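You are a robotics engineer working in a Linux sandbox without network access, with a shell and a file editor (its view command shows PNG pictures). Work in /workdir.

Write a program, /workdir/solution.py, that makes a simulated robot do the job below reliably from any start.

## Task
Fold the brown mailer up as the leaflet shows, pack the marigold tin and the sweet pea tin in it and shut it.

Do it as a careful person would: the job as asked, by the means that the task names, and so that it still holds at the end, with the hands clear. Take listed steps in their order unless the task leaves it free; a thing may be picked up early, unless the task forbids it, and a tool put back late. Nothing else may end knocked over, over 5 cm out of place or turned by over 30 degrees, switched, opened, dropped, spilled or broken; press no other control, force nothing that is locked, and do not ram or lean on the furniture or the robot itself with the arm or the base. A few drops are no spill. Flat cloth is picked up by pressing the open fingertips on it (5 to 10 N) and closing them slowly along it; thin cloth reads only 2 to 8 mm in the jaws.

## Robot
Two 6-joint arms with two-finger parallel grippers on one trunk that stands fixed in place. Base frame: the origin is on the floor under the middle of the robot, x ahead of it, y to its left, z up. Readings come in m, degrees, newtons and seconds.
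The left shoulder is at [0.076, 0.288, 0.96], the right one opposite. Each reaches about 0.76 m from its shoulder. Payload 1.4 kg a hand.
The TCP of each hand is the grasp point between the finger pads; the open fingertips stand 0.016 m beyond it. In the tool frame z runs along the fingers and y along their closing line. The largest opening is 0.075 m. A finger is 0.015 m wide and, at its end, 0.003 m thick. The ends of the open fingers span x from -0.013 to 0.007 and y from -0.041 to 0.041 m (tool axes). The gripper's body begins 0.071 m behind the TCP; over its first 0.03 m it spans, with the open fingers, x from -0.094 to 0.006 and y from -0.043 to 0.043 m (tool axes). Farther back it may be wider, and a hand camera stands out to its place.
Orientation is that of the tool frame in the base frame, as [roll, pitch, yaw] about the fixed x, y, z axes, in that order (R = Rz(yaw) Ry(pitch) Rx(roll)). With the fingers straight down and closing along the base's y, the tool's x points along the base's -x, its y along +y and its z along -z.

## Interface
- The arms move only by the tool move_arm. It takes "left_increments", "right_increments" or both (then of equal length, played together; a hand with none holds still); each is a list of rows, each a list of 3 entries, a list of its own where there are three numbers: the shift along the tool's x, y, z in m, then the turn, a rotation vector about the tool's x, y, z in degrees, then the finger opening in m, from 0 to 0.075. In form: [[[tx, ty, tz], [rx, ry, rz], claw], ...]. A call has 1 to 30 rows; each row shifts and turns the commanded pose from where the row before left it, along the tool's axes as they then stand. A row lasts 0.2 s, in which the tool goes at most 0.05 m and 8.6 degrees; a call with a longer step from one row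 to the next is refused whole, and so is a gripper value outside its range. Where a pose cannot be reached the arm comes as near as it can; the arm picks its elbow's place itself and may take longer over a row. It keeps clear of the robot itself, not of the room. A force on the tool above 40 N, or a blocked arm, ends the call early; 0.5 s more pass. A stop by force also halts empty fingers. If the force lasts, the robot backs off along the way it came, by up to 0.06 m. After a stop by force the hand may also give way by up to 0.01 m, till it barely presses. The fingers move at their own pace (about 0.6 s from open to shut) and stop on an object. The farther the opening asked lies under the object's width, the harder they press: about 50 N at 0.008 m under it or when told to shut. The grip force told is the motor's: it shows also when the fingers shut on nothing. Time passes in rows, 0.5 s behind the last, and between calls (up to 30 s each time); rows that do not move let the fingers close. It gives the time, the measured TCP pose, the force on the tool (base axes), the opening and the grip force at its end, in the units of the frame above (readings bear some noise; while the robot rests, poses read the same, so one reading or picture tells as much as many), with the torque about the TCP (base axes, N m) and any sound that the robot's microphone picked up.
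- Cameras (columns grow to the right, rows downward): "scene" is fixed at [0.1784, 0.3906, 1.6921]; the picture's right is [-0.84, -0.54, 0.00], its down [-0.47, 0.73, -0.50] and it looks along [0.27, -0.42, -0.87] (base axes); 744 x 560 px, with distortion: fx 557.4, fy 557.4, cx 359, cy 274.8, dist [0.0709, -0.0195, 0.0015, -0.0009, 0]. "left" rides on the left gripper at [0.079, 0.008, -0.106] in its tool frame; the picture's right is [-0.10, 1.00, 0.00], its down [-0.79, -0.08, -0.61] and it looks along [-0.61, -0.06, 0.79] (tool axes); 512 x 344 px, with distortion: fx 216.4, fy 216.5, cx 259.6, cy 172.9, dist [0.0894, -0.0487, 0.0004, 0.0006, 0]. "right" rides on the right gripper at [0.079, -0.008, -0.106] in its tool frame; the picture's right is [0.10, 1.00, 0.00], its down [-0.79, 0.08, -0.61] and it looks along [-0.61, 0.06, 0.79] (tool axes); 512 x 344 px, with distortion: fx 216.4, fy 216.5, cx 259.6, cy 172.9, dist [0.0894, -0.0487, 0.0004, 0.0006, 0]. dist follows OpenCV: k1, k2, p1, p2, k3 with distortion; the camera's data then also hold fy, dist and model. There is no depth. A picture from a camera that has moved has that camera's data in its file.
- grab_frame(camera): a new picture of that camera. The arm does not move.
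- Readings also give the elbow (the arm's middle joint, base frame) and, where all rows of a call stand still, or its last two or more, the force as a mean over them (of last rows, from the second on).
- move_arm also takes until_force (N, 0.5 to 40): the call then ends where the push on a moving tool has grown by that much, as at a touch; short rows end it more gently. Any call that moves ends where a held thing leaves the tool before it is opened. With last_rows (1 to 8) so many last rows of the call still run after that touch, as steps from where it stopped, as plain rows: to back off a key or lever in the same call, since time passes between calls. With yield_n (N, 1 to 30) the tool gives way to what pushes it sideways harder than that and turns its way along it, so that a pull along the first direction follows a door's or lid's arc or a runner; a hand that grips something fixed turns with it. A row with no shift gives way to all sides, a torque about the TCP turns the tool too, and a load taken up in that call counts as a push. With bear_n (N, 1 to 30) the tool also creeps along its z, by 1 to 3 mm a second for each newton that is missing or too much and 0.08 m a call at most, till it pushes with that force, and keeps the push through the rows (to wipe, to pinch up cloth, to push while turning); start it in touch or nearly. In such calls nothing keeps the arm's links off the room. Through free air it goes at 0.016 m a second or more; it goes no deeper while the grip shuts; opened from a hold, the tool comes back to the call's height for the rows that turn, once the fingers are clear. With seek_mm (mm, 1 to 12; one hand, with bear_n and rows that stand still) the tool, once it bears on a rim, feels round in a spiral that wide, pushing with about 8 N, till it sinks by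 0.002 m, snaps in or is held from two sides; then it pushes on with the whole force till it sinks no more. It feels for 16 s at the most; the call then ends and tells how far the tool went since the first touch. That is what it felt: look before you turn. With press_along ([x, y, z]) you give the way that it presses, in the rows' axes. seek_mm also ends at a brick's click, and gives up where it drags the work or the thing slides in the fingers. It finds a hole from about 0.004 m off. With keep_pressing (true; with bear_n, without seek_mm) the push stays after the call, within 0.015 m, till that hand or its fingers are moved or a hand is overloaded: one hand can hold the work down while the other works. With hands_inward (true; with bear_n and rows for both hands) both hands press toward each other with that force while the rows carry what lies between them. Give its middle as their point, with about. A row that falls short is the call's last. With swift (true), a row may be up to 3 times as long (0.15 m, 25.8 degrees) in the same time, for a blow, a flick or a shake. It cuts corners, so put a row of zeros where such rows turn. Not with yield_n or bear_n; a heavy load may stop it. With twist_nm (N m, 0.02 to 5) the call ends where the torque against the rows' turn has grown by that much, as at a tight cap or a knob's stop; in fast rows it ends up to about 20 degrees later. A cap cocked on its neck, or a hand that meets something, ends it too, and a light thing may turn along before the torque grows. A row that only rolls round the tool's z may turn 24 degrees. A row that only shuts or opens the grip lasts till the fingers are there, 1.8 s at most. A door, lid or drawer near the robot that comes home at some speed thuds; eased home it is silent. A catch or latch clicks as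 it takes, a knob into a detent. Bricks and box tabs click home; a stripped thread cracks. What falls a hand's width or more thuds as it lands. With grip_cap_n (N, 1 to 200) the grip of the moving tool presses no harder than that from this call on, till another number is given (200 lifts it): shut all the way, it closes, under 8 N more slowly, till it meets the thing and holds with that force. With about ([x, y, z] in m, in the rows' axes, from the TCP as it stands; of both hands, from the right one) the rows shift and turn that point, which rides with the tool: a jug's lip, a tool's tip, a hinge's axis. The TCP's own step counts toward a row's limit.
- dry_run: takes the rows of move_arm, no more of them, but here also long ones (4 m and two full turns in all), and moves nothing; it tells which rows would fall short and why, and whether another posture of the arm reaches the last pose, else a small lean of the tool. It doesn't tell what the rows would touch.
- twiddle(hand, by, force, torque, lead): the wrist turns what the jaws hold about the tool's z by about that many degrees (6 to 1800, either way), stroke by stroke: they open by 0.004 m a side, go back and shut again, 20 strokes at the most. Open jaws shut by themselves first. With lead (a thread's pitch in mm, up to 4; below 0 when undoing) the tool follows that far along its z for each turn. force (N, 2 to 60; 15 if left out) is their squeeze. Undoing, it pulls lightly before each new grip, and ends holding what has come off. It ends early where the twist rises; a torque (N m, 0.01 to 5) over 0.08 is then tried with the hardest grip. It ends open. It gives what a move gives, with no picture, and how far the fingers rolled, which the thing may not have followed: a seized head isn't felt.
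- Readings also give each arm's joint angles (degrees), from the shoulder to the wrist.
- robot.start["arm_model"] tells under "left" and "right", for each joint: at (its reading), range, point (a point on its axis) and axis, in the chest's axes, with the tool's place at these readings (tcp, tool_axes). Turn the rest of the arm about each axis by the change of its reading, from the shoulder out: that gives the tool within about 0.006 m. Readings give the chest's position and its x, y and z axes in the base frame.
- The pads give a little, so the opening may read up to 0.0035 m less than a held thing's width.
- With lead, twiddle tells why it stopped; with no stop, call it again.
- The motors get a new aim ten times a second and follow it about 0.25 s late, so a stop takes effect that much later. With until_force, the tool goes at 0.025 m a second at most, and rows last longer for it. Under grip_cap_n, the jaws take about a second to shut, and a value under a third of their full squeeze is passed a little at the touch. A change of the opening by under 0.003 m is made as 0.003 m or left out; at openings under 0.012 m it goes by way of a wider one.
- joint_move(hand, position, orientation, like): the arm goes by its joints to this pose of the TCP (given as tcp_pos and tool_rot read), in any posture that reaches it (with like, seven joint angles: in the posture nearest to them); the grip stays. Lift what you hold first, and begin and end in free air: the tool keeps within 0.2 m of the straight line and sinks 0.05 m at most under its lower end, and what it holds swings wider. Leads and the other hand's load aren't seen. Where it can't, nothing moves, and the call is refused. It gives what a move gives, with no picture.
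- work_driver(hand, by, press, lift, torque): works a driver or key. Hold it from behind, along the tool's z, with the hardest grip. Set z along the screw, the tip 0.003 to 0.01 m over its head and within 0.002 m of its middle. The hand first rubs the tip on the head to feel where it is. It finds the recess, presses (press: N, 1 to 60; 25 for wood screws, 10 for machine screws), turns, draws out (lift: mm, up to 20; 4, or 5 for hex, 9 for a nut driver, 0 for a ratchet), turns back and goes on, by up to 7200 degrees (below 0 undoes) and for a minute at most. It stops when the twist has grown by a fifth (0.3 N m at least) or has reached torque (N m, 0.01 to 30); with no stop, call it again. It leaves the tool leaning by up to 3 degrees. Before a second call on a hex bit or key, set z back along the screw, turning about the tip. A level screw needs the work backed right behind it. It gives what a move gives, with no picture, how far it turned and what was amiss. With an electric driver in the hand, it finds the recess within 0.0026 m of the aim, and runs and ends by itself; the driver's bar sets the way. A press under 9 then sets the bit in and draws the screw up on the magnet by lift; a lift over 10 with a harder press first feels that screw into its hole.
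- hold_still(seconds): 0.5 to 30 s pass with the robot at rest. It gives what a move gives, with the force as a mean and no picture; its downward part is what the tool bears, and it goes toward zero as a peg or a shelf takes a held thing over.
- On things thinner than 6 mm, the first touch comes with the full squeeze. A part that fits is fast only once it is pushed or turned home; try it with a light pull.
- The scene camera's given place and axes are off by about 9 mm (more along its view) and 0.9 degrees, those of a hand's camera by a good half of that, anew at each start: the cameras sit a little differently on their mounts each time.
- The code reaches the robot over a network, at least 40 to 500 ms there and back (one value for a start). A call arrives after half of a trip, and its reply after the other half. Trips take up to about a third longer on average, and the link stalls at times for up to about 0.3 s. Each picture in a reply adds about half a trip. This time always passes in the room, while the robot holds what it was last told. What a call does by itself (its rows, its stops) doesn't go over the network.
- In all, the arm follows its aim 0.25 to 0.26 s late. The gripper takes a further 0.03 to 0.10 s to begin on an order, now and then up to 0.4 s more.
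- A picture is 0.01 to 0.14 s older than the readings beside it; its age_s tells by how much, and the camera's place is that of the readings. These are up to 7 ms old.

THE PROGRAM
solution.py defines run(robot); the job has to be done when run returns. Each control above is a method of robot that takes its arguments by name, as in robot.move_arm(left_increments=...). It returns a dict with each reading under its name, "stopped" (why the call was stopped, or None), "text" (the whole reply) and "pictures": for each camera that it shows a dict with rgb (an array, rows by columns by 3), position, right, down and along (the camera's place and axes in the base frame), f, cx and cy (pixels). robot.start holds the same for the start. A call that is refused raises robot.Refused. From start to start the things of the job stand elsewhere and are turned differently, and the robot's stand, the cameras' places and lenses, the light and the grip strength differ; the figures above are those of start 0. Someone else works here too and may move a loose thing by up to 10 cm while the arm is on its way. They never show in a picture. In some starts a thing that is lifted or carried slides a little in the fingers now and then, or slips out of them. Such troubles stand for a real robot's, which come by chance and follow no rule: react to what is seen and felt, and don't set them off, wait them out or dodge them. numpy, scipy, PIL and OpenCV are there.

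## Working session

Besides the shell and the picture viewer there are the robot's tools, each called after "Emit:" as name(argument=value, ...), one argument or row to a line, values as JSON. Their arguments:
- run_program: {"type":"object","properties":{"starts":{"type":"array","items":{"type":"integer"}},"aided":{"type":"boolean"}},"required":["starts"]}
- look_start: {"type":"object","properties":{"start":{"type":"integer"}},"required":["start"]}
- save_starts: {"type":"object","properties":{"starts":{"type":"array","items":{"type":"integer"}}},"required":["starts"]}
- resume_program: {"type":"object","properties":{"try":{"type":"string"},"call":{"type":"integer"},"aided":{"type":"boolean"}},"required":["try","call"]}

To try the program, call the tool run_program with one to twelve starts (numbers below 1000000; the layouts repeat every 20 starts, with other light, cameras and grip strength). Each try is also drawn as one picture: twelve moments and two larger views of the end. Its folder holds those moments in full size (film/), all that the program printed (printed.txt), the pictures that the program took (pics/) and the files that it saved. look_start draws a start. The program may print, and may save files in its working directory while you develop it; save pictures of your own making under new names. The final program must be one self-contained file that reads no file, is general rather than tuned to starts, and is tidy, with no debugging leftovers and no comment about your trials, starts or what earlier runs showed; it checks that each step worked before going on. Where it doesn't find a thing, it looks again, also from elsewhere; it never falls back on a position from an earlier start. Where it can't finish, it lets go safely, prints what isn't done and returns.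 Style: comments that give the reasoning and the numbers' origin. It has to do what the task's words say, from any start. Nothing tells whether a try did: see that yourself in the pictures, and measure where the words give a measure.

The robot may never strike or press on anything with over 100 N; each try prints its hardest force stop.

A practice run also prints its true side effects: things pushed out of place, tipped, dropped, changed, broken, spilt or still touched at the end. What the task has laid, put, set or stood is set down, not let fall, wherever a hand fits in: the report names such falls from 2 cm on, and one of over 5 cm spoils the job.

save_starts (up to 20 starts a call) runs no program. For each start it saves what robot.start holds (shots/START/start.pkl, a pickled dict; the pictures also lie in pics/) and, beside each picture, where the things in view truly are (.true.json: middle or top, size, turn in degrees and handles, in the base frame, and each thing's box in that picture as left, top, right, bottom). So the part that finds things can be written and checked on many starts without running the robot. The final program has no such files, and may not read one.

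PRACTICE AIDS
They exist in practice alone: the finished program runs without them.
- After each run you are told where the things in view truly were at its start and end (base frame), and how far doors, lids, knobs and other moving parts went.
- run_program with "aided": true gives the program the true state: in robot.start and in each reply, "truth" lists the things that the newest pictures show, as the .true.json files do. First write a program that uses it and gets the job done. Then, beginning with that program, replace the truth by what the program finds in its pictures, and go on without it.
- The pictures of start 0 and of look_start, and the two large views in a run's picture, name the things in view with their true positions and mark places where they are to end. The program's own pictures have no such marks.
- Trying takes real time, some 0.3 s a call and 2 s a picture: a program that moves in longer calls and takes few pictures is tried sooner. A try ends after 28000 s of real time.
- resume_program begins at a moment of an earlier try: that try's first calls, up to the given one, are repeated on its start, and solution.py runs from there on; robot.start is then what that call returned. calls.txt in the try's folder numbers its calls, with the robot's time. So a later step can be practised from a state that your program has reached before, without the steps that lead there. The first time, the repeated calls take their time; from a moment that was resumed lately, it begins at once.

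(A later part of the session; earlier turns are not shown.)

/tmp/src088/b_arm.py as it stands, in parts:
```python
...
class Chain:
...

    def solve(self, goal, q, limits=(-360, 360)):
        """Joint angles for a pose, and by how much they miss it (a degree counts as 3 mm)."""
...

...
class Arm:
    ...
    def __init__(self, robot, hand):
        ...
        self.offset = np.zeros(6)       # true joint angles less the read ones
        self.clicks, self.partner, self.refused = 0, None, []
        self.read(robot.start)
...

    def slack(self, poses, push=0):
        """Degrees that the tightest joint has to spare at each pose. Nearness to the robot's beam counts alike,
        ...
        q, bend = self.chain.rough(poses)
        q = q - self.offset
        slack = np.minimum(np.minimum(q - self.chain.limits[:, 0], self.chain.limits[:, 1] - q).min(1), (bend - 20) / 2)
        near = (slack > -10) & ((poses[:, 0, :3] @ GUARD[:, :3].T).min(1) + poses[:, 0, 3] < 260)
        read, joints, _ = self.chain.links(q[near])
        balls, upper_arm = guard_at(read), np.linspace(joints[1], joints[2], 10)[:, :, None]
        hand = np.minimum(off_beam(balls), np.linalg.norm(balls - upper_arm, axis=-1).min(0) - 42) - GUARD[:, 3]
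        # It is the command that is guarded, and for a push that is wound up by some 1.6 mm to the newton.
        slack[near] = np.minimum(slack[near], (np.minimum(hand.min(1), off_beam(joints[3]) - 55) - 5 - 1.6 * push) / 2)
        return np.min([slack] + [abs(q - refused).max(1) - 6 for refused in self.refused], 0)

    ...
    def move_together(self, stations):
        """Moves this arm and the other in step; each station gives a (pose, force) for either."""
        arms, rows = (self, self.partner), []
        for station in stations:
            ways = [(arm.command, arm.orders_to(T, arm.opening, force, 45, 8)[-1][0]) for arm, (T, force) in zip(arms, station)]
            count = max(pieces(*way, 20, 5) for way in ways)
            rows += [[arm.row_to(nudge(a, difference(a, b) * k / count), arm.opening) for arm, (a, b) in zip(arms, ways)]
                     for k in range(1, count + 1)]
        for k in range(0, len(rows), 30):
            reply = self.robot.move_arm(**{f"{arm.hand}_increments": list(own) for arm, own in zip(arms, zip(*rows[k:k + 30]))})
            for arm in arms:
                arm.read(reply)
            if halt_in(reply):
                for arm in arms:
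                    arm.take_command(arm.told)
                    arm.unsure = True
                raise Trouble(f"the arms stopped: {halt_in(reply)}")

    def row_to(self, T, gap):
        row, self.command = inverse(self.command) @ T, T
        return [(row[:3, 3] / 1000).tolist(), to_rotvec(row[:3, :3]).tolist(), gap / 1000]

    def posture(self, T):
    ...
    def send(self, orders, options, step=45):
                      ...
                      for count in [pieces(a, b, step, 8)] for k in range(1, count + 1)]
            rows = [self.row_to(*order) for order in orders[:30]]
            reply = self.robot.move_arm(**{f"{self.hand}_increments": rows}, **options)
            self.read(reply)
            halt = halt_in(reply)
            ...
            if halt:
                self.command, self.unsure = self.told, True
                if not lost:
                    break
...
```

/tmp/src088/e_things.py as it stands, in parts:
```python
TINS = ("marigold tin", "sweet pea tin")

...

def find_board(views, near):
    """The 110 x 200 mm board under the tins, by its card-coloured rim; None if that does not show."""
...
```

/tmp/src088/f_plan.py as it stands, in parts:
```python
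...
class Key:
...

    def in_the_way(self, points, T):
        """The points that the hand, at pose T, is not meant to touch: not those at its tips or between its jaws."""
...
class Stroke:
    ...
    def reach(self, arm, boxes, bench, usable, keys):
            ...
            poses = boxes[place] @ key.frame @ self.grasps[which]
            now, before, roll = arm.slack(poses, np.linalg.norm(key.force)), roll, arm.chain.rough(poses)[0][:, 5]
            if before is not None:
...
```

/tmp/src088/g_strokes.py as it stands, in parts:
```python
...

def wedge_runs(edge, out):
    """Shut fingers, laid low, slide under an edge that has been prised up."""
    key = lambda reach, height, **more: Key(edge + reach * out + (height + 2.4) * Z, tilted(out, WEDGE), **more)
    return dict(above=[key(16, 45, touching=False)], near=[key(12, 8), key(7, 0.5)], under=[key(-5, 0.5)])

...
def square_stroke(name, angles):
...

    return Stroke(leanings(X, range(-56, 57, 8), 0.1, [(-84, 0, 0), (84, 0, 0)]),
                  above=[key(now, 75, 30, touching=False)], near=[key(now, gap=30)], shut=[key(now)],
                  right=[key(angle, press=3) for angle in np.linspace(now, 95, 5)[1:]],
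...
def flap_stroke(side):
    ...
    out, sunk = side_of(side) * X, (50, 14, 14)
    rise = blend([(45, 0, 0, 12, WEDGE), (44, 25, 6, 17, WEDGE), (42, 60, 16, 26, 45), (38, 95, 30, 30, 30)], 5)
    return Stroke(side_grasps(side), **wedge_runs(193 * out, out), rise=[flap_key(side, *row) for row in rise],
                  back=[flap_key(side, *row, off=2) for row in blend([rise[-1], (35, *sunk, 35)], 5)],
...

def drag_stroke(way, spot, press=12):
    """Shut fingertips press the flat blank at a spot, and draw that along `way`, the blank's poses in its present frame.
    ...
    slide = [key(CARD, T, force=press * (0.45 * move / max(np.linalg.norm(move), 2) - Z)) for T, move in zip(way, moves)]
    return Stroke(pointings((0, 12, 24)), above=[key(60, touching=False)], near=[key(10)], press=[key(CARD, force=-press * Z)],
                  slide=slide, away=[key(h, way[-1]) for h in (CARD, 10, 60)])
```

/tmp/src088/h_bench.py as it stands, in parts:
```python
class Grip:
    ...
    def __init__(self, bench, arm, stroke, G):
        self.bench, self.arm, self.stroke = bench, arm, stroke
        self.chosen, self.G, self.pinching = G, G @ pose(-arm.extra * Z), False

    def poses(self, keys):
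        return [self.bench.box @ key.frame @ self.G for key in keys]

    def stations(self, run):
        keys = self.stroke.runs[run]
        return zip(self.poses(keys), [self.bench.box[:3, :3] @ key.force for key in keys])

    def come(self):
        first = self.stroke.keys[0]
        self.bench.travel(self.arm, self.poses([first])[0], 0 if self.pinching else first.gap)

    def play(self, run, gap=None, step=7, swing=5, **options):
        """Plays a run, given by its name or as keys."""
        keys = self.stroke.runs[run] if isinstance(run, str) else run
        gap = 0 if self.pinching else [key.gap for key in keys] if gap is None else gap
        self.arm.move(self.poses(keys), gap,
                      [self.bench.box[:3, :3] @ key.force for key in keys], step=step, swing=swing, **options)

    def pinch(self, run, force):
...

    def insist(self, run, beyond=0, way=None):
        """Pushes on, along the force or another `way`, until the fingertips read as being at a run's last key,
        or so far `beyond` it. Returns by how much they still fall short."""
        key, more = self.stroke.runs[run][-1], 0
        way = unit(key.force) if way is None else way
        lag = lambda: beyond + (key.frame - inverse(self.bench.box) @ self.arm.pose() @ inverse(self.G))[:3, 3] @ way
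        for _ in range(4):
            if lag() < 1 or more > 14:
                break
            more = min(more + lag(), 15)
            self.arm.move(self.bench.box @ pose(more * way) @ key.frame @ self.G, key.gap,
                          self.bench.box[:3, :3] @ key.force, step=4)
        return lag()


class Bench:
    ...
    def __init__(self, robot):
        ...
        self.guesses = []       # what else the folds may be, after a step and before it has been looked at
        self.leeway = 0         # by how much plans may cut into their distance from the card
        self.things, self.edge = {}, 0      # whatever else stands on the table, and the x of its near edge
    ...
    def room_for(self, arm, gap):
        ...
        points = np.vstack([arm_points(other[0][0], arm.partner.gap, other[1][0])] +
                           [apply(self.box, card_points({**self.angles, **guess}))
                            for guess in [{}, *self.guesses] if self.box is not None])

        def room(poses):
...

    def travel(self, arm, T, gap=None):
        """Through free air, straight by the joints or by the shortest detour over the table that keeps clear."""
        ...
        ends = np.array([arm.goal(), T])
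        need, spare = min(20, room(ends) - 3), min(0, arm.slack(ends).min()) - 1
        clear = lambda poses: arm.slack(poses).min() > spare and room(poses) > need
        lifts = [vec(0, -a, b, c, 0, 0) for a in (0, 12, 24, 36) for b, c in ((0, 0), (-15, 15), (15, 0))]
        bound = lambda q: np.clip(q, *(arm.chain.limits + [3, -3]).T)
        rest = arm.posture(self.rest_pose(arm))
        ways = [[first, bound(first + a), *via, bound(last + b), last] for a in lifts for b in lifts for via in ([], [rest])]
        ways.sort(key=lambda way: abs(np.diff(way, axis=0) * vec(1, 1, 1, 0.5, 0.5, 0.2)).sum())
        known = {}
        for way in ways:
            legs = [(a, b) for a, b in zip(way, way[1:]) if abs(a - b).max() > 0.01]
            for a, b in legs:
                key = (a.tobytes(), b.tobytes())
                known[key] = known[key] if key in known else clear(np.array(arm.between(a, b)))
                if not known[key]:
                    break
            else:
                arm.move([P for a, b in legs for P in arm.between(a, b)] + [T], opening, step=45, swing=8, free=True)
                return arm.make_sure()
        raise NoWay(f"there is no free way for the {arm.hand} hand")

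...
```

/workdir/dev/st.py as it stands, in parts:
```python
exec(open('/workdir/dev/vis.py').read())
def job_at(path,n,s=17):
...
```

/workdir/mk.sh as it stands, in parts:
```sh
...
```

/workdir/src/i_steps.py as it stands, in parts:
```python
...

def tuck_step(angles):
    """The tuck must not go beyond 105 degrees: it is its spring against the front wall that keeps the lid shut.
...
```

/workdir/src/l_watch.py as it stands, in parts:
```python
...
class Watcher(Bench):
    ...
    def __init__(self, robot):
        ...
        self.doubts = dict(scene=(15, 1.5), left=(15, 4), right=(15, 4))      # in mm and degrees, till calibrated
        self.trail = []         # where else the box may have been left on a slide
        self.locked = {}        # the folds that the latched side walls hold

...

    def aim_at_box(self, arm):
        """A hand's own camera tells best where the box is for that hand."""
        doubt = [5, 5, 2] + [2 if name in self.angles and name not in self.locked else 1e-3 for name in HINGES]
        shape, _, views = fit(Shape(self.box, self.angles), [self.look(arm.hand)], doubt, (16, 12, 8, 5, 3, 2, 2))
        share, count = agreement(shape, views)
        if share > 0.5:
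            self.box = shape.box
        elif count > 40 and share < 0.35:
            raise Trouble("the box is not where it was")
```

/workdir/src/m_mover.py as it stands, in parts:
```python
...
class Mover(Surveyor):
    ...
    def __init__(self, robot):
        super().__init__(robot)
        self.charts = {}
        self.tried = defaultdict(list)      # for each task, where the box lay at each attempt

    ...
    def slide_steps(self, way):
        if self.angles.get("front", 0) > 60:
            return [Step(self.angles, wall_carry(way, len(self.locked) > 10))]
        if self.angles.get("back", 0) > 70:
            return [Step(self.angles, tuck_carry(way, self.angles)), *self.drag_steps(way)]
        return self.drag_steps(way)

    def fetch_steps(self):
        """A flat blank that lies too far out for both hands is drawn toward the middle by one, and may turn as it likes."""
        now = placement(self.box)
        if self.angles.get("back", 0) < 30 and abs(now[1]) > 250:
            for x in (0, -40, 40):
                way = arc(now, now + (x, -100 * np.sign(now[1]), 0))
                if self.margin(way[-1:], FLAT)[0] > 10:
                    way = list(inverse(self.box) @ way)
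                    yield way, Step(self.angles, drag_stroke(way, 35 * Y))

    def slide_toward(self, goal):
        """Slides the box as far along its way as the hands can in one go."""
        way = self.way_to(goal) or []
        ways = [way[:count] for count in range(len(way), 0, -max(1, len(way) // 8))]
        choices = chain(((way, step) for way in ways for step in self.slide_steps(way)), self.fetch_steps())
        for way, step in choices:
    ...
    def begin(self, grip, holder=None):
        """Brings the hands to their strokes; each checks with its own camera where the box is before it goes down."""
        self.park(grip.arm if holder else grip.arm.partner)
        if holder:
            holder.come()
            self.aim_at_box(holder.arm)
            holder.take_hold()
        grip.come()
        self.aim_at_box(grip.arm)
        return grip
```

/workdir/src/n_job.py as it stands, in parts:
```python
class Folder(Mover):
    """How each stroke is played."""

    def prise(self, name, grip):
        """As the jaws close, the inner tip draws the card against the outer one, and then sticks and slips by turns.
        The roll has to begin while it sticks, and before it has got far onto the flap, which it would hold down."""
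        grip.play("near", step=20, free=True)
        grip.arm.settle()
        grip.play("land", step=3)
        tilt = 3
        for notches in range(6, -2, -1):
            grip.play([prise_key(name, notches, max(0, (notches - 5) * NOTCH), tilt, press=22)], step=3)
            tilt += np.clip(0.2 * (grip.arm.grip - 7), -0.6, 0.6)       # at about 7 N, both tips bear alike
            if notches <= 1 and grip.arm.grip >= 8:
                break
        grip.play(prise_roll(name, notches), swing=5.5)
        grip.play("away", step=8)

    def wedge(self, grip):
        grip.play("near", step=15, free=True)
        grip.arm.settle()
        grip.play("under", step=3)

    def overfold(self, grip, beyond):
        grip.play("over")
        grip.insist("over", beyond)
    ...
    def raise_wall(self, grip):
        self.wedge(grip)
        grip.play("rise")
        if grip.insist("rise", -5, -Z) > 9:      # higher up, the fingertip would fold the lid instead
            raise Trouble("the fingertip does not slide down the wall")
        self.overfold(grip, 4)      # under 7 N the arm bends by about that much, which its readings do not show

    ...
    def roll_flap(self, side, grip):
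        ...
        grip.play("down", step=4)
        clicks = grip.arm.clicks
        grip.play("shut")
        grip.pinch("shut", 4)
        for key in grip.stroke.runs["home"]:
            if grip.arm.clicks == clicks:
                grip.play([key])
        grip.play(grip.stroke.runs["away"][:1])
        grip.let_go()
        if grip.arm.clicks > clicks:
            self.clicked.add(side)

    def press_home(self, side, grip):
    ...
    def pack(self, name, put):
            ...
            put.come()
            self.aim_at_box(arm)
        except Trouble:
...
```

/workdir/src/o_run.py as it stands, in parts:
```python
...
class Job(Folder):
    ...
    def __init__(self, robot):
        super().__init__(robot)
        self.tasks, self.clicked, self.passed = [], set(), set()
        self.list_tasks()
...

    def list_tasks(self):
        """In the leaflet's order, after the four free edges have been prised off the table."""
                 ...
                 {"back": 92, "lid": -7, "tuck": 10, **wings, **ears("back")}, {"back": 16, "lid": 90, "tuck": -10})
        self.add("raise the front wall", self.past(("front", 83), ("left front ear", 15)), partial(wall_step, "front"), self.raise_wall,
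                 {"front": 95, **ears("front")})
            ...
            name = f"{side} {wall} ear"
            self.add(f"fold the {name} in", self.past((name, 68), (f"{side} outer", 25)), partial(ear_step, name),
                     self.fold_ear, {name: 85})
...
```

View /tmp/a.png

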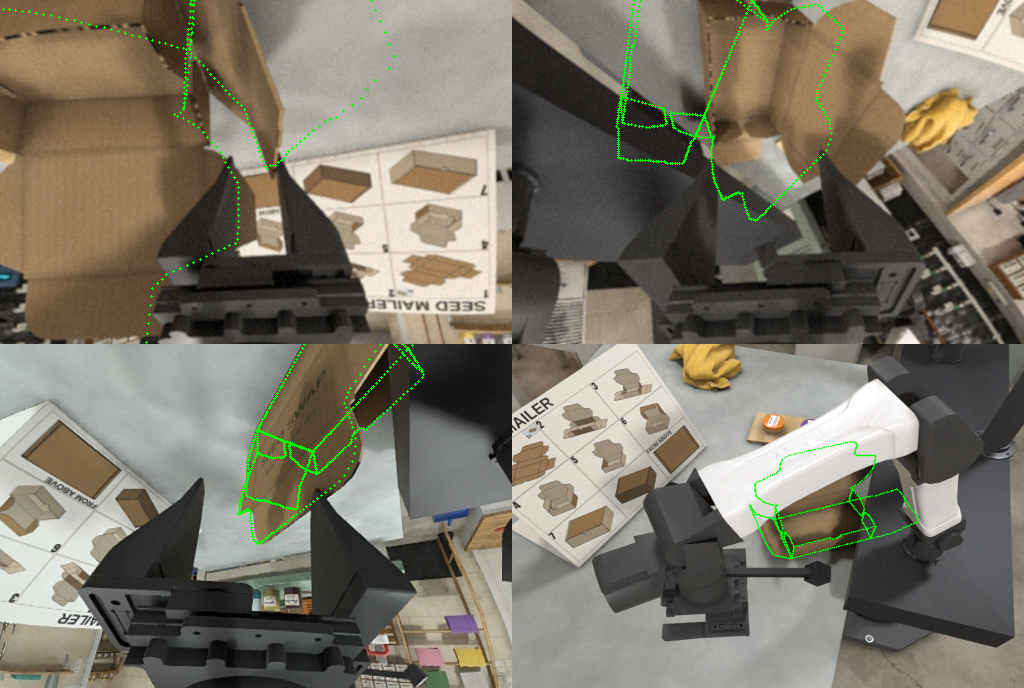

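```bash
cd /workdir; python3 - <<'E'
exec(open('/workdir/dev/sub.py').read())
# ---- arm
sub('b_arm.py',
('''    def solve(self, goal, q''','''    def guard_room(self, q):
        """For each posture, how far the hand is from where the robot would refuse to take it."""
        T, joints, _ = self.links(q)
        balls, upper_arm = guard_at(T), np.linspace(joints[1], joints[2], 10)[:, :, None]
        hand = np.minimum(off_beam(balls), np.linalg.norm(balls - upper_arm, axis=-1).min(0) - 42) - GUARD[:, 3]
        return np.minimum(hand.min(1), off_beam(joints[3]) - 55)

    def torques(self, q, force):
        """For each posture, the N m that the joints need for a force at the fingertips."""
        T, joints, axes = self.links(q)
        tips = T[:, :3, 3] + 16 * T[:, :3, 2]
        return np.stack([(np.cross(axis, tips - joint) * force).sum(1) for joint, axis in zip(joints, axes)], 1) / 1000

    def solve(self, goal, q'''),
('def slack(self, poses, push=0):','def slack(self, poses, force=0 * Z):'),
('''        q = q - self.offset
        slack = np''','''        q, force = q - self.offset, np.broadcast_to(force, (len(q), 3))
        slack = np'''),
('''        near = (slack > -10) & ((poses[:, 0, :3] @ GUARD[:, :3].T).min(1) + poses[:, 0, 3] < 260)
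        read, joints, _ = self.chain.links(q[near])
        balls, upper_arm = guard_at(read), np.linspace(joints[1], joints[2], 10)[:, :, None]
        hand = np.minimum(off_beam(balls), np.linalg.norm(balls - upper_arm, axis=-1).min(0) - 42) - GUARD[:, 3]
        # It is the command that is guarded, and for a push that is wound up by some 1.6 mm to the newton.
        slack[near] = np.minimum(slack[near], (np.minimum(hand.min(1), off_beam(joints[3]) - 55) - 5 - 1.6 * push) / 2)
''','''        # It is the command that is guarded, and for a push that is wound up by as much as 6 mm to the newton.
        rear = (poses[:, 0, :3] @ GUARD[:, :3].T).min(1) + poses[:, 0, 3]
        near = (slack > -10) & (rear < 260 + 6 * np.linalg.norm(force, axis=1))
        wound_up = [q[near] + self.chain.torques(q[near], force[near]) / self.STIFFNESS] if force.any() else []
        slack[near] = np.min([slack[near]] + [(self.chain.guard_room(each) - 5) / 2 for each in [q[near], *wound_up]], 0)
'''),
('''        arms, rows = (self, self.partner), []
        for station in stations:
            ways = [(arm.command, arm.orders_to(T, arm.opening, force, 45, 8)[-1][0]) for arm, (T, force) in zip(arms, station)]
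            count = max(pieces(*way, 20, 5) for way in ways)
            rows += [[arm.row_to(nudge(a, difference(a, b) * k / count), arm.opening) for arm, (a, b) in zip(arms, ways)]
                     for k in range(1, count + 1)]
        for k in range(0, len(rows), 30):
            reply = self.robot.move_arm(**{f"{arm.hand}_increments": list(own) for arm, own in zip(arms, zip(*rows[k:k + 30]))})
            for arm in arms:
                arm.read(reply)
            if halt_in(reply):
                for arm in arms:
                    arm.take_command(arm.told)
                    arm.unsure = True
                raise Trouble(f"the arms stopped: {halt_in(reply)}")

    def row_to(self, T, gap):
        row, self.command = inverse(self.command) @ T, T
        return [(row[:3, 3] / 1000).tolist(), to_rotvec(row[:3, :3]).tolist(), gap / 1000]
''','''        arms = self, self.partner
        pairs = [[arm.command for arm in arms]]
        for station in stations:
            ways = [(last, arm.orders_to(T, arm.opening, force, 45, 8)[-1][0]) for arm, last, (T, force) in zip(arms, pairs[-1], station)]
            count = max(pieces(*way, 20, 5) for way in ways)
            pairs += [[nudge(a, difference(a, b) * k / count) for a, b in ways] for k in range(1, count + 1)]
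        for k in range(1, len(pairs), 30):
            rows = {f"{arm.hand}_increments": arm.rows_for([(T, arm.opening) for T in commands])
                    for arm, commands in zip(arms, zip(*pairs[k:k + 30]))}
            reply = self.robot.move_arm(**rows)
            for arm in arms:
                arm.read(reply)
            if halt_in(reply):
                for arm in arms:
                    arm.take_command(arm.left_at(reply))
                    arm.unsure = True
                raise Trouble(f"the arms stopped: {halt_in(reply)}")

    def rows_for(self, orders):
        self.sent, self.command = [self.command] + [T for T, _ in orders], orders[-1][0]
        steps = [(inverse(before) @ T, gap) for before, (T, gap) in zip(self.sent, orders)]
        return [[(step[:3, 3] / 1000).tolist(), to_rotvec(step[:3, :3]).tolist(), gap / 1000] for step, gap in steps]

    def left_at(self, reply):
        """The command after a halt. A stop sets it to the measured pose; a row out of reach leaves it short of that row's end."""
        short = re.search(r"row (\\d+).*short by ([\\d.]+) m", halt_in(reply))
        if reply["stopped"] or not short:
            return self.told
        end = self.sent[int(short[1])]
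        back = difference(end, self.sent[int(short[1]) - 1])
        return nudge(end, back * min(1, 1000 * float(short[2]) / (np.linalg.norm(back[:3]) + 0.1)))
'''),
('''            rows = [self.row_to(*order) for order in orders[:30]]
            reply = self.robot.move_arm(**{f"{self.hand}_increments": rows}, **options)
''','''            reply = self.robot.move_arm(**{f"{self.hand}_increments": self.rows_for(orders[:30])}, **options)
'''),
('''            lost = re.search(r"row (\\d+).*left the tool", halt or "")
''','''            lost = not len(self.load) and re.search(r"row (\\d+).*left the tool", halt or "")
'''),
('''                self.command, self.unsure = self.told, True
                if not lost:''','''                self.command, self.unsure = self.left_at(reply), True
                if not lost:'''),
('self.clicks, self.partner, self.refused = 0, None, []','self.clicks, self.partner, self.refused, self.sent = 0, None, [], []'),
)
sub('f_plan.py',('arm.slack(poses, np.linalg.norm(key.force))','arm.slack(poses, boxes[place, :3, :3] @ key.force)'))
# ---- bench
sub('h_bench.py',
('''        self.chosen, self.G, self.pinching = G, G @ pose(-arm.extra * Z), False

    def poses(self, keys):
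        return [self.bench.box @ key.frame @ self.G for key in keys]

    def stations(self, run):
        keys = self.stroke.runs[run]
        return zip(self.poses(keys), [self.bench.box[:3, :3] @ key.force for key in keys])
''','''        self.chosen, self.G, self.pinching = G, G @ pose(-arm.extra * Z), False
        self.seen = None        # where the box is for this hand, once its own camera has told

    @property
    def box(self):
        return self.bench.box if self.seen is None else self.seen

    def poses(self, keys):
        return [self.box @ key.frame @ self.G for key in keys]

    def forces(self, keys):
        return [self.box[:3, :3] @ key.force for key in keys]

    def stations(self, run):
        return zip(self.poses(self.stroke.runs[run]), self.forces(self.stroke.runs[run]))
'''),
('''        self.arm.move(self.poses(keys), gap,
                      [self.bench.box[:3, :3] @ key.force for key in keys], step=step, swing=swing, **options)
''','''        self.arm.move(self.poses(keys), gap, self.forces(keys), step=step, swing=swing, **options)
'''),
('''    def insist(self, run, beyond=0, way=None):
        """Pushes on, along the force or another `way`, until the fingertips read as being at a run's last key,
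        or so far `beyond` it. Returns by how much they still fall short."""
        key, more = self.stroke.runs[run][-1], 0
        way = unit(key.force) if way is None else way
        lag = lambda: beyond + (key.frame - inverse(self.bench.box) @ self.arm.pose() @ inverse(self.G))[:3, 3] @ way
        for _ in range(4):
            if lag() < 1 or more > 14:
                break
            more = min(more + lag(), 15)
            self.arm.move(self.bench.box @ pose(more * way) @ key.frame @ self.G, key.gap,
                          self.bench.box[:3, :3] @ key.force, step=4)
        return lag()
''','''    def lag(self, key):
        """By how much the fingertips read as falling short of a key."""
        return (key.frame - inverse(self.box) @ self.arm.pose() @ inverse(self.G))[:3, 3]

    def insist(self, run, beyond):
        """Pushes on along the force, until the fingertips read as being so far beyond a run's last key."""
        key, more = self.stroke.runs[run][-1], 0
        for _ in range(4):
            lag = beyond + self.lag(key) @ unit(key.force)
            if lag < 1 or more > 14:
                break
            more = min(more + lag, 15)
            self.play([key.varied(more * unit(key.force))], step=4)
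'''),
('''        self.leeway = 0         #''','''        self.trail = []         # where else the box may be, after a slide or after it has been missed
        self.leeway = 0         #'''),
('''                           [apply(self.box, card_points({**self.angles, **guess}))
                            for guess in [{}, *self.guesses] if self.box is not None])
''','''                           [apply(box, card_points({**self.angles, **guess}))
                            for guess in [{}, *self.guesses] for box in [self.box, *self.trail[:1]] if box is not None])
'''),
('''    def travel(self, arm, T, gap=None):''','''    def exits(self, arm, q):
        """Postures near one, where a detour may begin or end: lifted by the joints, or drawn back along the fingers."""
        lifted = [q + vec(0, -a, b, c, 0, 0) for a in (0, 12, 24, 36) for b, c in ((0, 0), (-15, 15), (15, 0))]
        drawn_back = [arm.joints_for(arm.chain.forward(q + arm.offset) @ pose(-back * Z), q)[0] for back in (55, 100)]
        return np.clip(lifted + drawn_back, *(arm.chain.limits + [3, -3]).T)

    def travel(self, arm, T, gap=None):'''),
('''        need, spare = min(20, room(ends) - 3), min(0, arm.slack(ends).min()) - 1
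        clear = lambda poses: arm.slack(poses).min() > spare and room(poses) > need
        lifts = [vec(0, -a, b, c, 0, 0) for a in (0, 12, 24, 36) for b, c in ((0, 0), (-15, 15), (15, 0))]
        bound = lambda q: np.clip(q, *(arm.chain.limits + [3, -3]).T)
        rest = arm.posture(self.rest_pose(arm))
        ways = [[first, bound(first + a), *via, bound(last + b), last] for a in lifts for b in lifts for via in ([], [rest])]
        ways.sort(key=lambda way: abs(np.diff(way, axis=0) * vec(1, 1, 1, 0.5, 0.5, 0.2)).sum())
        known = {}
        for way in ways:
            legs = [(a, b) for a, b in zip(way, way[1:]) if abs(a - b).max() > 0.01]
            for a, b in legs:
                key = (a.tobytes(), b.tobytes())
                known[key] = known[key] if key in known else clear(np.array(arm.between(a, b)))
                if not known[key]:
                    break
            else:
                arm.move([P for a, b in legs for P in arm.between(a, b)] + [T], opening, step=45, swing=8, free=True)
                return arm.make_sure()
''','''        spare, rest = min(0, arm.slack(ends).min()) - 1, arm.posture(self.rest_pose(arm))
        ways = [[first, a, *via, b, last] for a, b, via in product(self.exits(arm, first), self.exits(arm, last), ([], [rest]))]
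        ways.sort(key=lambda way: abs(np.diff(way, axis=0) * vec(1, 1, 1, 0.5, 0.5, 0.2)).sum())

        @cache
        def room_along(a, b):
            poses = np.array(arm.between(np.array(a), np.array(b)))
            return room(poses) if arm.slack(poses).min() > spare else -np.inf

        for need, way in product((min(20, room(ends) - 3), min(8, room(ends) - 6)), ways):
            legs = [(a, b) for a, b in zip(way, way[1:]) if abs(a - b).max() > 0.01]
            if all(room_along(tuple(a), tuple(b)) > need for a, b in legs):
                arm.move([P for a, b in legs for P in arm.between(a, b)] + [T], opening, step=45, swing=8, free=True)
                return arm.make_sure()
'''))
sub('f_plan.py',('''    def in_the_way(self, points, T):''','''    def varied(self, shift, more_force=0):
        key = copy(self)
        key.frame, key.force = pose(shift) @ self.frame, self.force + more_force
        return key

    def in_the_way(self, points, T):'''))
sub('l_watch.py',
('''        self.trail = []         # where else the box may have been left on a slide
''',''),
('''    def aim_at_box(self, arm):
        """A hand's own camera tells best where the box is for that hand."""
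''','''    def aim_at_box(self, grip):
        """A hand's own camera tells best where the box is for that hand, which is itself some mm from where it is read."""
'''),
('''        shape, _, views = fit(Shape(self.box, self.angles), [self.look(arm.hand)], doubt, (16, 12, 8, 5, 3, 2, 2))
        share, count = agreement(shape, views)
        if share > 0.5:
            self.box = shape.box
        elif count > 40 and share < 0.35:
            raise Trouble("the box is not where it was")
''','''        expected, view = Shape(self.box, self.angles), self.look(grip.arm.hand)
        shape, _, (fitted,) = fit(expected, [view], doubt, (16, 12, 8, 5, 3, 2, 2))
        share, count = agreement(shape, [fitted])
        if share > 0.42:
            spot = apply(shape.box, grip.stroke.keys[2].frame[:3, 3])
            self.box, grip.seen = shape.box, pose(apply(view.camera @ inverse(fitted.camera), spot) - spot) @ shape.box
        elif count > 40:        # the hands will have to keep clear of it wherever it may be now
            self.trail, self.box = [self.box], located(expected, [view, self.look("scene")], NEARBY).box
            raise Trouble("the box is not where it was")
'''))
sub('m_mover.py',
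('''        if self.angles.get("front", 0) > 60:
            return [Step(self.angles, wall_carry(way, len(self.locked) > 10))]
        if self.angles.get("back", 0) > 70:
            return [Step(self.angles, tuck_carry(way, self.angles)), *self.drag_steps(way)]
        return self.drag_steps(way)

    def fetch_steps(self):
        """A flat blank that lies too far out for both hands is drawn toward the middle by one, and may turn as it likes."""
        now = placement(self.box)
        if self.angles.get("back", 0) < 30 and abs(now[1]) > 250:
            for x in (0, -40, 40):
                way = arc(now, now + (x, -100 * np.sign(now[1]), 0))
                if self.margin(way[-1:], FLAT)[0] > 10:
                    way = list(inverse(self.box) @ way)
                    yield way, Step(self.angles, drag_stroke(way, 35 * Y))
''','''        if self.angles.get("front", 0) > 60:
            yield Step(self.angles, wall_carry(way, len(self.locked) > 10))
        if self.angles.get("back", 0) > 70 and self.angles.get("lid", 0) < 15 and not self.packed:
            yield Step(self.angles, tuck_carry(way, self.angles))
        if self.angles.get("front", 0) <= 60:
            yield from self.drag_steps(way)

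    def fetch_steps(self, goal):
        """Where the hands get no proper hold of the box, one draws it along by its floor, and it may turn as it likes:
        toward its goal, or else toward the middle of the table."""
        now, card = placement(self.box), thinned(card_points(self.angles, RIMS), 8)
        margin = min(10, self.margin(self.box[None], card)[0] - 2)
        for target, length in product((goal[:2], (380, 120), (340, 160), (420, 160)), (100, 50)):
            shift = vec(*target - now[:2], 0)
            way = arc(now, now + shift * min(1, length / (np.linalg.norm(shift) + 1)))
            if np.linalg.norm(shift) > 35 and self.margin(way, card).min() > margin:
                way = list(inverse(self.box) @ way)
                for spot in (25 * Y, -15 * Y, 45 * X, -45 * X):
                    yield way, Step(self.angles, drag_stroke(way, spot, tilts=range(0, 49, 12)))
'''),
('self.fetch_steps())','self.fetch_steps(goal))'),
('self.aim_at_box(holder.arm)','self.aim_at_box(holder)'),('self.aim_at_box(grip.arm)','self.aim_at_box(grip)'),
('''        self.park(grip.arm if holder else grip.arm.partner)
''','''        self.worker = grip.arm
        self.park(grip.arm if holder else grip.arm.partner)
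'''),
('''        self.charts = {}
''','''        self.charts, self.worker = {}, self.arms["left"]
'''))
sub('g_strokes.py',
('def drag_stroke(way, spot, press=12):','def drag_stroke(way, spot, press=12, tilts=(0, 12, 24)):'),
('pointings((0, 12, 24))','pointings(tilts)'),
('def wedge_runs(edge, out):','def wedge_runs(edge, out, depth=5):'),('under=[key(-5, 0.5)]','under=[key(-depth, 0.5)]'),
('rise = blend([(45, 0, 0, 12, WEDGE), (44, 25, 6, 17, WEDGE), (42, 60, 16, 26, 45)','rise = blend([(41, 0, 0, 12, WEDGE), (41, 25, 6, 17, WEDGE), (41, 60, 16, 26, 45)'),
('**wedge_runs(193 * out, out)','**wedge_runs(193 * out, out, 9)'),
('''    return Stroke(leanings(X, range(-56, 57, 8), 0.1, [(-84, 0, 0), (84, 0, 0)]),
                  above''','''    grasps = [(G, cost + further / 4) for further in (0, 6, 12)       # toward the ear's tip, the hand has more room by the lid
              for G, cost in leanings(X, range(-64, 65, 4), 0.1, [u * X - further * (out + 0.4 * Z) for u in (-84, 84)])]
    return Stroke(grasps, above'''),
)
sub('i_steps.py',('''def tuck_step(angles):''','''def lean_step(angles):
    """For when the lid has come to hang over the floor, where it is in the hands' way."""
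    back, tuck = min(angles["back"], 90), angles["tuck"]
    return Step(angles, tuck_stroke(angles, (back, -32, tuck), (back, -10, tuck)), floor_hold(product((-45, 0, 45), (-30, -10))))


def tuck_step(angles):'''))
sub('n_job.py',
('''    """How each stroke is played."""
''','''    """How each stroke is played."""

    def __init__(self, robot):
        super().__init__(robot)
        self.clicked = set()        # the sides whose tabs have been heard to go home

    @contextmanager
    def listening(self, side, arm):
        """Notes a click, however the moves end; gives a function that tells whether there has been one yet."""
        before = arm.clicks
        try:
            yield lambda: arm.clicks > before
        finally:
            if arm.clicks > before:
                self.clicked.add(side)
'''),
('''        self.wedge(grip)
        grip.play("rise")
        if grip.insist("rise", -5, -Z) > 9:      # higher up, the fingertip would fold the lid instead
            raise Trouble("the fingertip does not slide down the wall")
''','''        """The fingertip may catch at the lid's crease, and from there would fold the lid instead.
        It takes up to 8 N toward the wall's foot to get it past, and a sway helps."""
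        self.wedge(grip)
        grip.play("rise")
        key = grip.stroke.runs["rise"][-1]
        down = unit(np.cross(key.force, X * key.force[1]))
        for more in (3, 6, 9):
            if grip.lag(key)[2] < -7:
                grip.play([key.varied(u * X, more * down) for u in (12, -12, 0)])
        if grip.lag(key)[2] < -14:
            raise Trouble("the fingertip does not slide down the wall")
'''),
('''        clicks = grip.arm.clicks
        grip.play("shut")
        grip.pinch("shut", 4)
        for key in grip.stroke.runs["home"]:
            if grip.arm.clicks == clicks:
                grip.play([key])
        grip.play(grip.stroke.runs["away"][:1])
        grip.let_go()
        if grip.arm.clicks > clicks:
            self.clicked.add(side)
''','''        with self.listening(side, grip.arm) as clicked:
            grip.play("shut")
            grip.pinch("shut", 4)
            for key in grip.stroke.runs["home"]:
                if not clicked():
                    grip.play([key])
            grip.play(grip.stroke.runs["away"][:1])
            grip.let_go()
'''),
('''        clicks = grip.arm.clicks
        grip.play("near", step=15, free=True)
        grip.arm.settle()
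        grip.play("press", step=3)
        grip.let_go()
        if grip.arm.clicks > clicks:
            self.clicked.add(side)
''','''        grip.play("near", step=15, free=True)
        grip.arm.settle()
        with self.listening(side, grip.arm):
            grip.play("press", step=3)
            grip.let_go()
'''),
('self.aim_at_box(arm)','self.aim_at_box(put)'))
sub('o_run.py',
('self.tasks, self.clicked, self.passed = [], set(), set()','self.tasks, self.passed = [], set()'),
('''        self.add("raise the front wall"''','''        self.add("lean the lid back", lambda ease: self.angles.get("lid", 0) < 8 + 2 * ease or self.closing(),
                 lean_step, self.bend_tuck, {"lid": -7})
        self.add("raise the front wall"'''),
('self.past((name, 68),','self.past((name, 79),'),
('''self.past((f"{side} wing", 92), ("lid", 15)), partial(wing_step, side),
                     self.fold_wing''','''self.till_closing((f"{side} wing", 92)), partial(wing_step, side),
                     self.fold_wing'''),
('self.past(("tuck", 42), ("lid", 15))','self.till_closing(("tuck", 42))'),
('self.add("lower the lid", self.past(("lid", 15)), lower_step','self.add("lower the lid", lambda ease: self.closing() and self.past(("lid", 15))(ease),\n                 lower_step'),
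('self.add("shut the lid", self.past(("lid", 84)), lid_step','self.add("shut the lid", lambda ease: self.closing() and self.past(("lid", 84))(ease), lid_step'),
('''    def list_tasks(self):''','''    def closing(self):
        return bool(self.tried["lower the lid"])

    def till_closing(self, limit):
        """Wings and tuck are squeezed and hidden as the lid comes down, and are no longer judged then."""
        return lambda ease: self.closing() or self.past(limit)(ease)

    def list_tasks(self):'''),
('''        for arm in self.arms.values():
            self.withdraw(arm)
        self.inspect()''','''        for arm in (self.worker, self.worker.partner):      # a hand that holds the box lets go last
            self.withdraw(arm)
        self.inspect()'''))
sub('z1.py',('def aim_at_box(B,arm):','def aim_at_box(B,grip):'),('Job.aim_at_box(B,arm)); d=haul(placement(e[\'box\']),placement(B.box))','Job.aim_at_box(B,grip)); d=haul(placement(e[\'box\']),placement(B.box)); e[\'seen\']=grip.seen'),
('B.leeway=0; B.passed=set();','B.leeway=0; B.passed=set(); B.worker=R.arms[\'left\'];'))
E
grep -n "def wall_key" -A10 src/g_strokes.py | head -3; python3 - <<'E'
import numpy as np
# direction check: back wall at 66 deg: push way = panel normal
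for out in (1,-1):
    a=np.radians(66); way=np.array([0,-out*np.sin(a),np.cos(a)]); d=np.cross(way,np.array([1,0,0])*way[1]); print(out,d/np.linalg.norm(d))
E
```

```text
57:def wall_key(name, out, along, radius, angle, tilt, pushing=True, **others):
58-    """A fingertip on the outer face of the front or back wall."""
59-    angles = {name: angle, **others}
1 [ 0.         -0.40673664 -0.91354546]
-1 [ 0.          0.40673664 -0.91354546]
```

```bash
cd /workdir; sed -i 's/self.angles.get("lid", 0) < 8 + 2 \* ease/self.angles.get("lid", 0) < 8 + ease/' src/o_run.py; ./mk.sh z1.py; tail -3 runs/088_start40/story.txt | cut -c1-400; cat > /tmp/t.py <<'E'
exec(open('/workdir/dev/st.py').read())
L=load('088_start40'); A={h:Arm(Fake(0),h) for h in('left','right')}
ims=[]
for l in L:
    if l['n']<945: continue
    t=l['truth'].get('marigold tin'); 
    v=mkview(l,A,l.get('cast'),l.get('doubt')); c=np.array(t['centre'])*1e3; p=v.pixels(c); H,W=v.light.shape
    ok=0<p[0]<W and 0<p[1]<H
    print(l['n'],l['cam'],ints(c),'marigold tin' in l['fresh'],ints(p),'%.0f'%np.linalg.norm(v.camera[:3,3]-c))
    if ok and 'marigold tin' in l['fresh']:
        r=int(45*v.picture['f']/np.linalg.norm(v.camera[:3,3]-c))+6
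        im=np.pad(v.picture['rgb'],((r,r),(r,r),(0,0)))[int(p[1]):int(p[1])+2*r,int(p[0]):int(p[0])+2*r]
        col=np.pad(lid_colours('marigold tin',v)[0],r)[int(p[1]):int(p[1])+2*r,int(p[0]):int(p[0])+2*r]
        ims.append(np.vstack([cv2.resize(im,(170,170),interpolation=cv2.INTER_CUBIC),cv2.resize(np.dstack([np.uint8(col*255)]*3),(170,170))]))
save(np.hstack(ims[:8]))
E
python3 /tmp/t.py
```

```text
910 bt ;r 40 ;97 0.81 l=-22 t=51 |
937 pmt ;r 0 ;tin 535,-304 ;! the marigold tin has slipped out ['pack'] ;100 0.79 | ;tin None ;tin None ;tin None ;tin None ;tin 553,-146 ;tin None ;tin None ;tin None ;tin None ;tin None
STOP the marigold tin is nowhere to be seen
953 right 571,-192,753 True -218,-127 345
955 right 571,-192,753 True -305,-42 366
958 right 571,-192,753 True 538,-913 389
960 scene 571,-192,753 True 492,288 1077
961 scene 571,-192,753 True 492,288 1077
963 right 571,-192,753 True 202,163 453
965 right 571,-192,753 True 331,171 512
968 left 571,-192,753 True 183,146 670
970 left 571,-192,753 True 9,172 728
972 right 571,-192,753 True 271,145 247
974 right 571,-192,753 True 291,128 395
976 right 571,-192,753 True 310,-22 371
978 left 571,-192,753 True 169,167 587
980 left 571,-192,753 True -311,-75 568
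```

View /tmp/a.png

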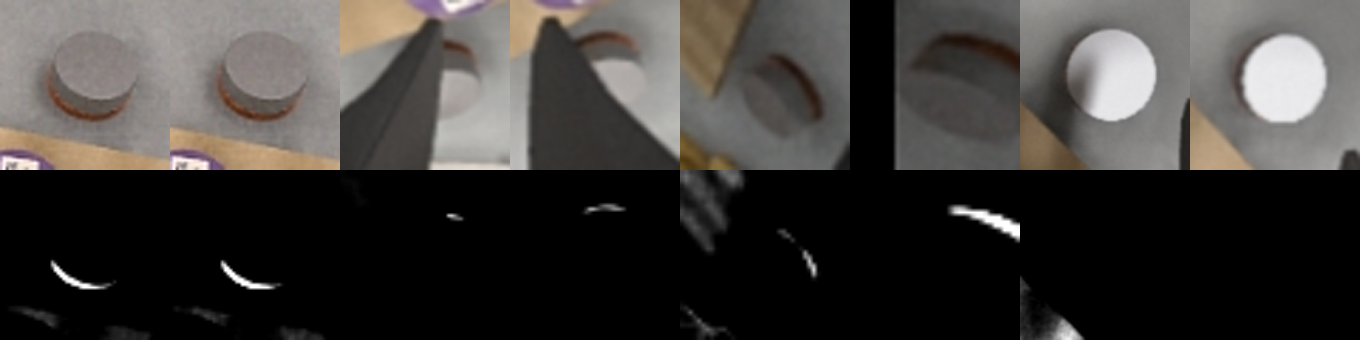

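```bash
cd /workdir; ls runs/088_start40 | head -20; grep -rl "let fall" runs/088_start40 2>/dev/null | head; python3 - <<'E'
exec(open('/workdir/dev/sub.py').read())
sub('e_things.py',('''def find_board(views, near):''','''def find_upturned_tin(name, view, near, span, foot):
    """Of a tin that has fallen on its lid, only the lid's rim shows colour: an arc at its foot, on the camera's side."""
    arc = lambda radius, height: ring(radius, foot + height, 32)[np.arange(-5, 6)]
    points, signs = pattern(arc(27, 4), np.vstack([arc(26, 19), arc(34, 0), arc(12, TIN_HEIGHT)]))
    spots = grid(*(at + np.arange(-span, span, 1.5) for at in near), TABLE).reshape(-1, 3)
    facing = turn(Z, angle_of(*(view.camera[:3, 3] - spots).T[:2]))
    pixels = view.pixels(spots[:, None] + points @ facing.transpose(0, 2, 1))
    shares = np.max([(read_at(colour, pixels) * signs).mean(1) for colour in lid_colours(name, view)], 0)
    return pose(spots[shares.argmax()]) if shares.max() > 0.35 else None


def find_board(views, near):'''))
E
./mk.sh z1.py; cat > /tmp/t.py <<'E'
exec(open('/workdir/dev/st.py').read().replace("exec(open('/workdir/dev/vis.py').read())","exec(open('/workdir/dev/vis.py').read())"))
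import inspect as I
src=open('/workdir/src/e_things.py').read().replace("return pose(spots[shares.argmax()]) if shares.max() > 0.35 else None","return spots[shares.argmax()],shares.max()"); exec(src)
L=load('088_start40'); A={h:Arm(Fake(0),h) for h in('left','right')}
for l in L:
    if l['n']<960: continue
    c=np.array(l['truth']['marigold tin']['centre'])*1e3
    v=mkview(l,A,l.get('cast'),l.get('doubt')); t=time.time()
    p,s=find_upturned_tin('marigold tin',v,(520,-200),250,0); p2,s2=find_upturned_tin('marigold tin',v,c[:2],30,0); p3,s3=find_upturned_tin('sweet pea tin',v,(520,-200),250,0)
    d=v.camera[:3,3]-c
    print(l['n'],l['cam'],'slant %.0f'%angle_of(d[2],np.hypot(*d[:2])),ints(p-c),'%.2f'%s,'|',ints(p2-c),'%.2f'%s2,'| sp %.2f'%s3,'%.1fs'%(time.time()-t))
E
python3 /tmp/t.py
```

```text
calls.txt
ev.pkl
film
film.png
log.pkl
mov.pkl
out.txt
pics
printed.txt
solution.py
states.pkl
story.txt
960 scene slant 34 10,6,-13 0.63 | 9,8,-13 0.64 | sp 0.80 1.0s
961 scene slant 34 10,8,-13 0.64 | 9,8,-13 0.65 | sp 0.79 0.6s
963 right slant 53 -98,-32,-13 0.34 | -4,2,-13 0.11 | sp 0.84 0.6s
965 right slant 48 -289,198,-13 0.32 | -9,-2,-13 0.17 | sp 0.73 0.8s
968 left slant 66 -210,98,-13 0.60 | 6,8,-13 0.27 | sp 0.99 0.6s
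970 left slant 62 2,16,-13 0.85 | 3,15,-13 0.86 | sp 0.00 0.6s
972 right slant 9 198,140,-13 0.48 | -30,-21,-13 0.01 | sp 0.35 0.7s
974 right slant 16 198,86,-13 0.45 | -30,-30,-13 0.00 | sp 0.70 0.6s
976 right slant 23 186,-186,-13 0.21 | -30,-30,-13 0.00 | sp 0.41 0.6s
978 left slant 62 -210,88,-13 0.61 | 10,6,-13 0.58 | sp 0.96 0.9s
980 left slant 61 197,148,-13 0.13 | -30,-30,-13 0.00 | sp 0.04 0.6s
```

```bash
cd /workdir; cat > /tmp/t.py <<'E'
exec(open('/workdir/dev/st.py').read())
def fu(colour, view, near, span, foot):
    arc = lambda radius, height: ring(radius, foot + height, 32)[np.arange(-5, 6)]
    points, signs = pattern(arc(27, 4), np.vstack([arc(26, 19), arc(34, 0)]))
    spots = grid(*(at + np.arange(-span, span, 1.5) for at in near), TABLE).reshape(-1, 3)
    facing = turn(Z, angle_of(*(view.camera[:3, 3] - spots).T[:2]))
    pixels = view.pixels(spots[:, None] + points @ facing.transpose(0, 2, 1))
    grey = read_at(np.float32(abs(view.warmth)<0.2),view.pixels(spots[:,None]+ring(18,foot+TIN_HEIGHT,8))).mean(1)
    out=[]
    for c in colour:
        sh=(read_at(c, pixels) * signs).mean(1)*grey; out.append((spots[sh.argmax()],sh.max()))
    return out
L=load('088_start40'); A={h:Arm(Fake(0),h) for h in('left','right')}
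for l in L:
    if l['n']<960: continue
    c=np.array(l['truth']['marigold tin']['centre'])*1e3
    v=mkview(l,A,l.get('cast'),l.get('doubt'))
    print(l['n'],l['cam'],*['%s %.2f |'%(ints((p-c)[:2]),s) for p,s in fu(lid_colours('marigold tin',v)+lid_colours('sweet pea tin',v),v,(520,-200),250,0)])
E
python3 /tmp/t.py
```

```text
960 scene 10,6 0.63 | 10,6 0.31 | 185,-92 0.01 | -80,-28 0.57 |
961 scene 10,8 0.64 | 10,6 0.35 | 10,6 0.04 | -80,-28 0.57 |
963 right -98,-32 0.33 | 178,-92 0.05 | 194,-93 0.04 | -85,-21 0.76 |
965 right -102,-38 0.23 | 172,-94 0.03 | 190,-99 0.01 | -90,-34 0.50 |
968 left -205,74 0.39 | -210,76 0.38 | -212,99 0.27 | -78,-96 0.48 |
970 left 2,16 0.85 | 2,16 0.59 | 2,16 0.19 | -301,-258 0.00 |
972 right -180,-60 0.19 | 198,112 0.03 | 198,-105 0.01 | -104,-42 0.21 |
974 right 198,86 0.21 | 191,118 0.03 | 168,-159 0.01 | -100,-45 0.55 |
976 right -106,-42 0.06 | 197,-92 0.02 | 192,-117 0.01 | -100,-51 0.23 |
978 left 10,4 0.59 | -205,90 0.40 | -216,108 0.16 | -79,-90 0.32 |
980 left 198,172 0.03 | -274,-234 0.01 | -258,-231 0.01 | -280,-236 0.00 |
```

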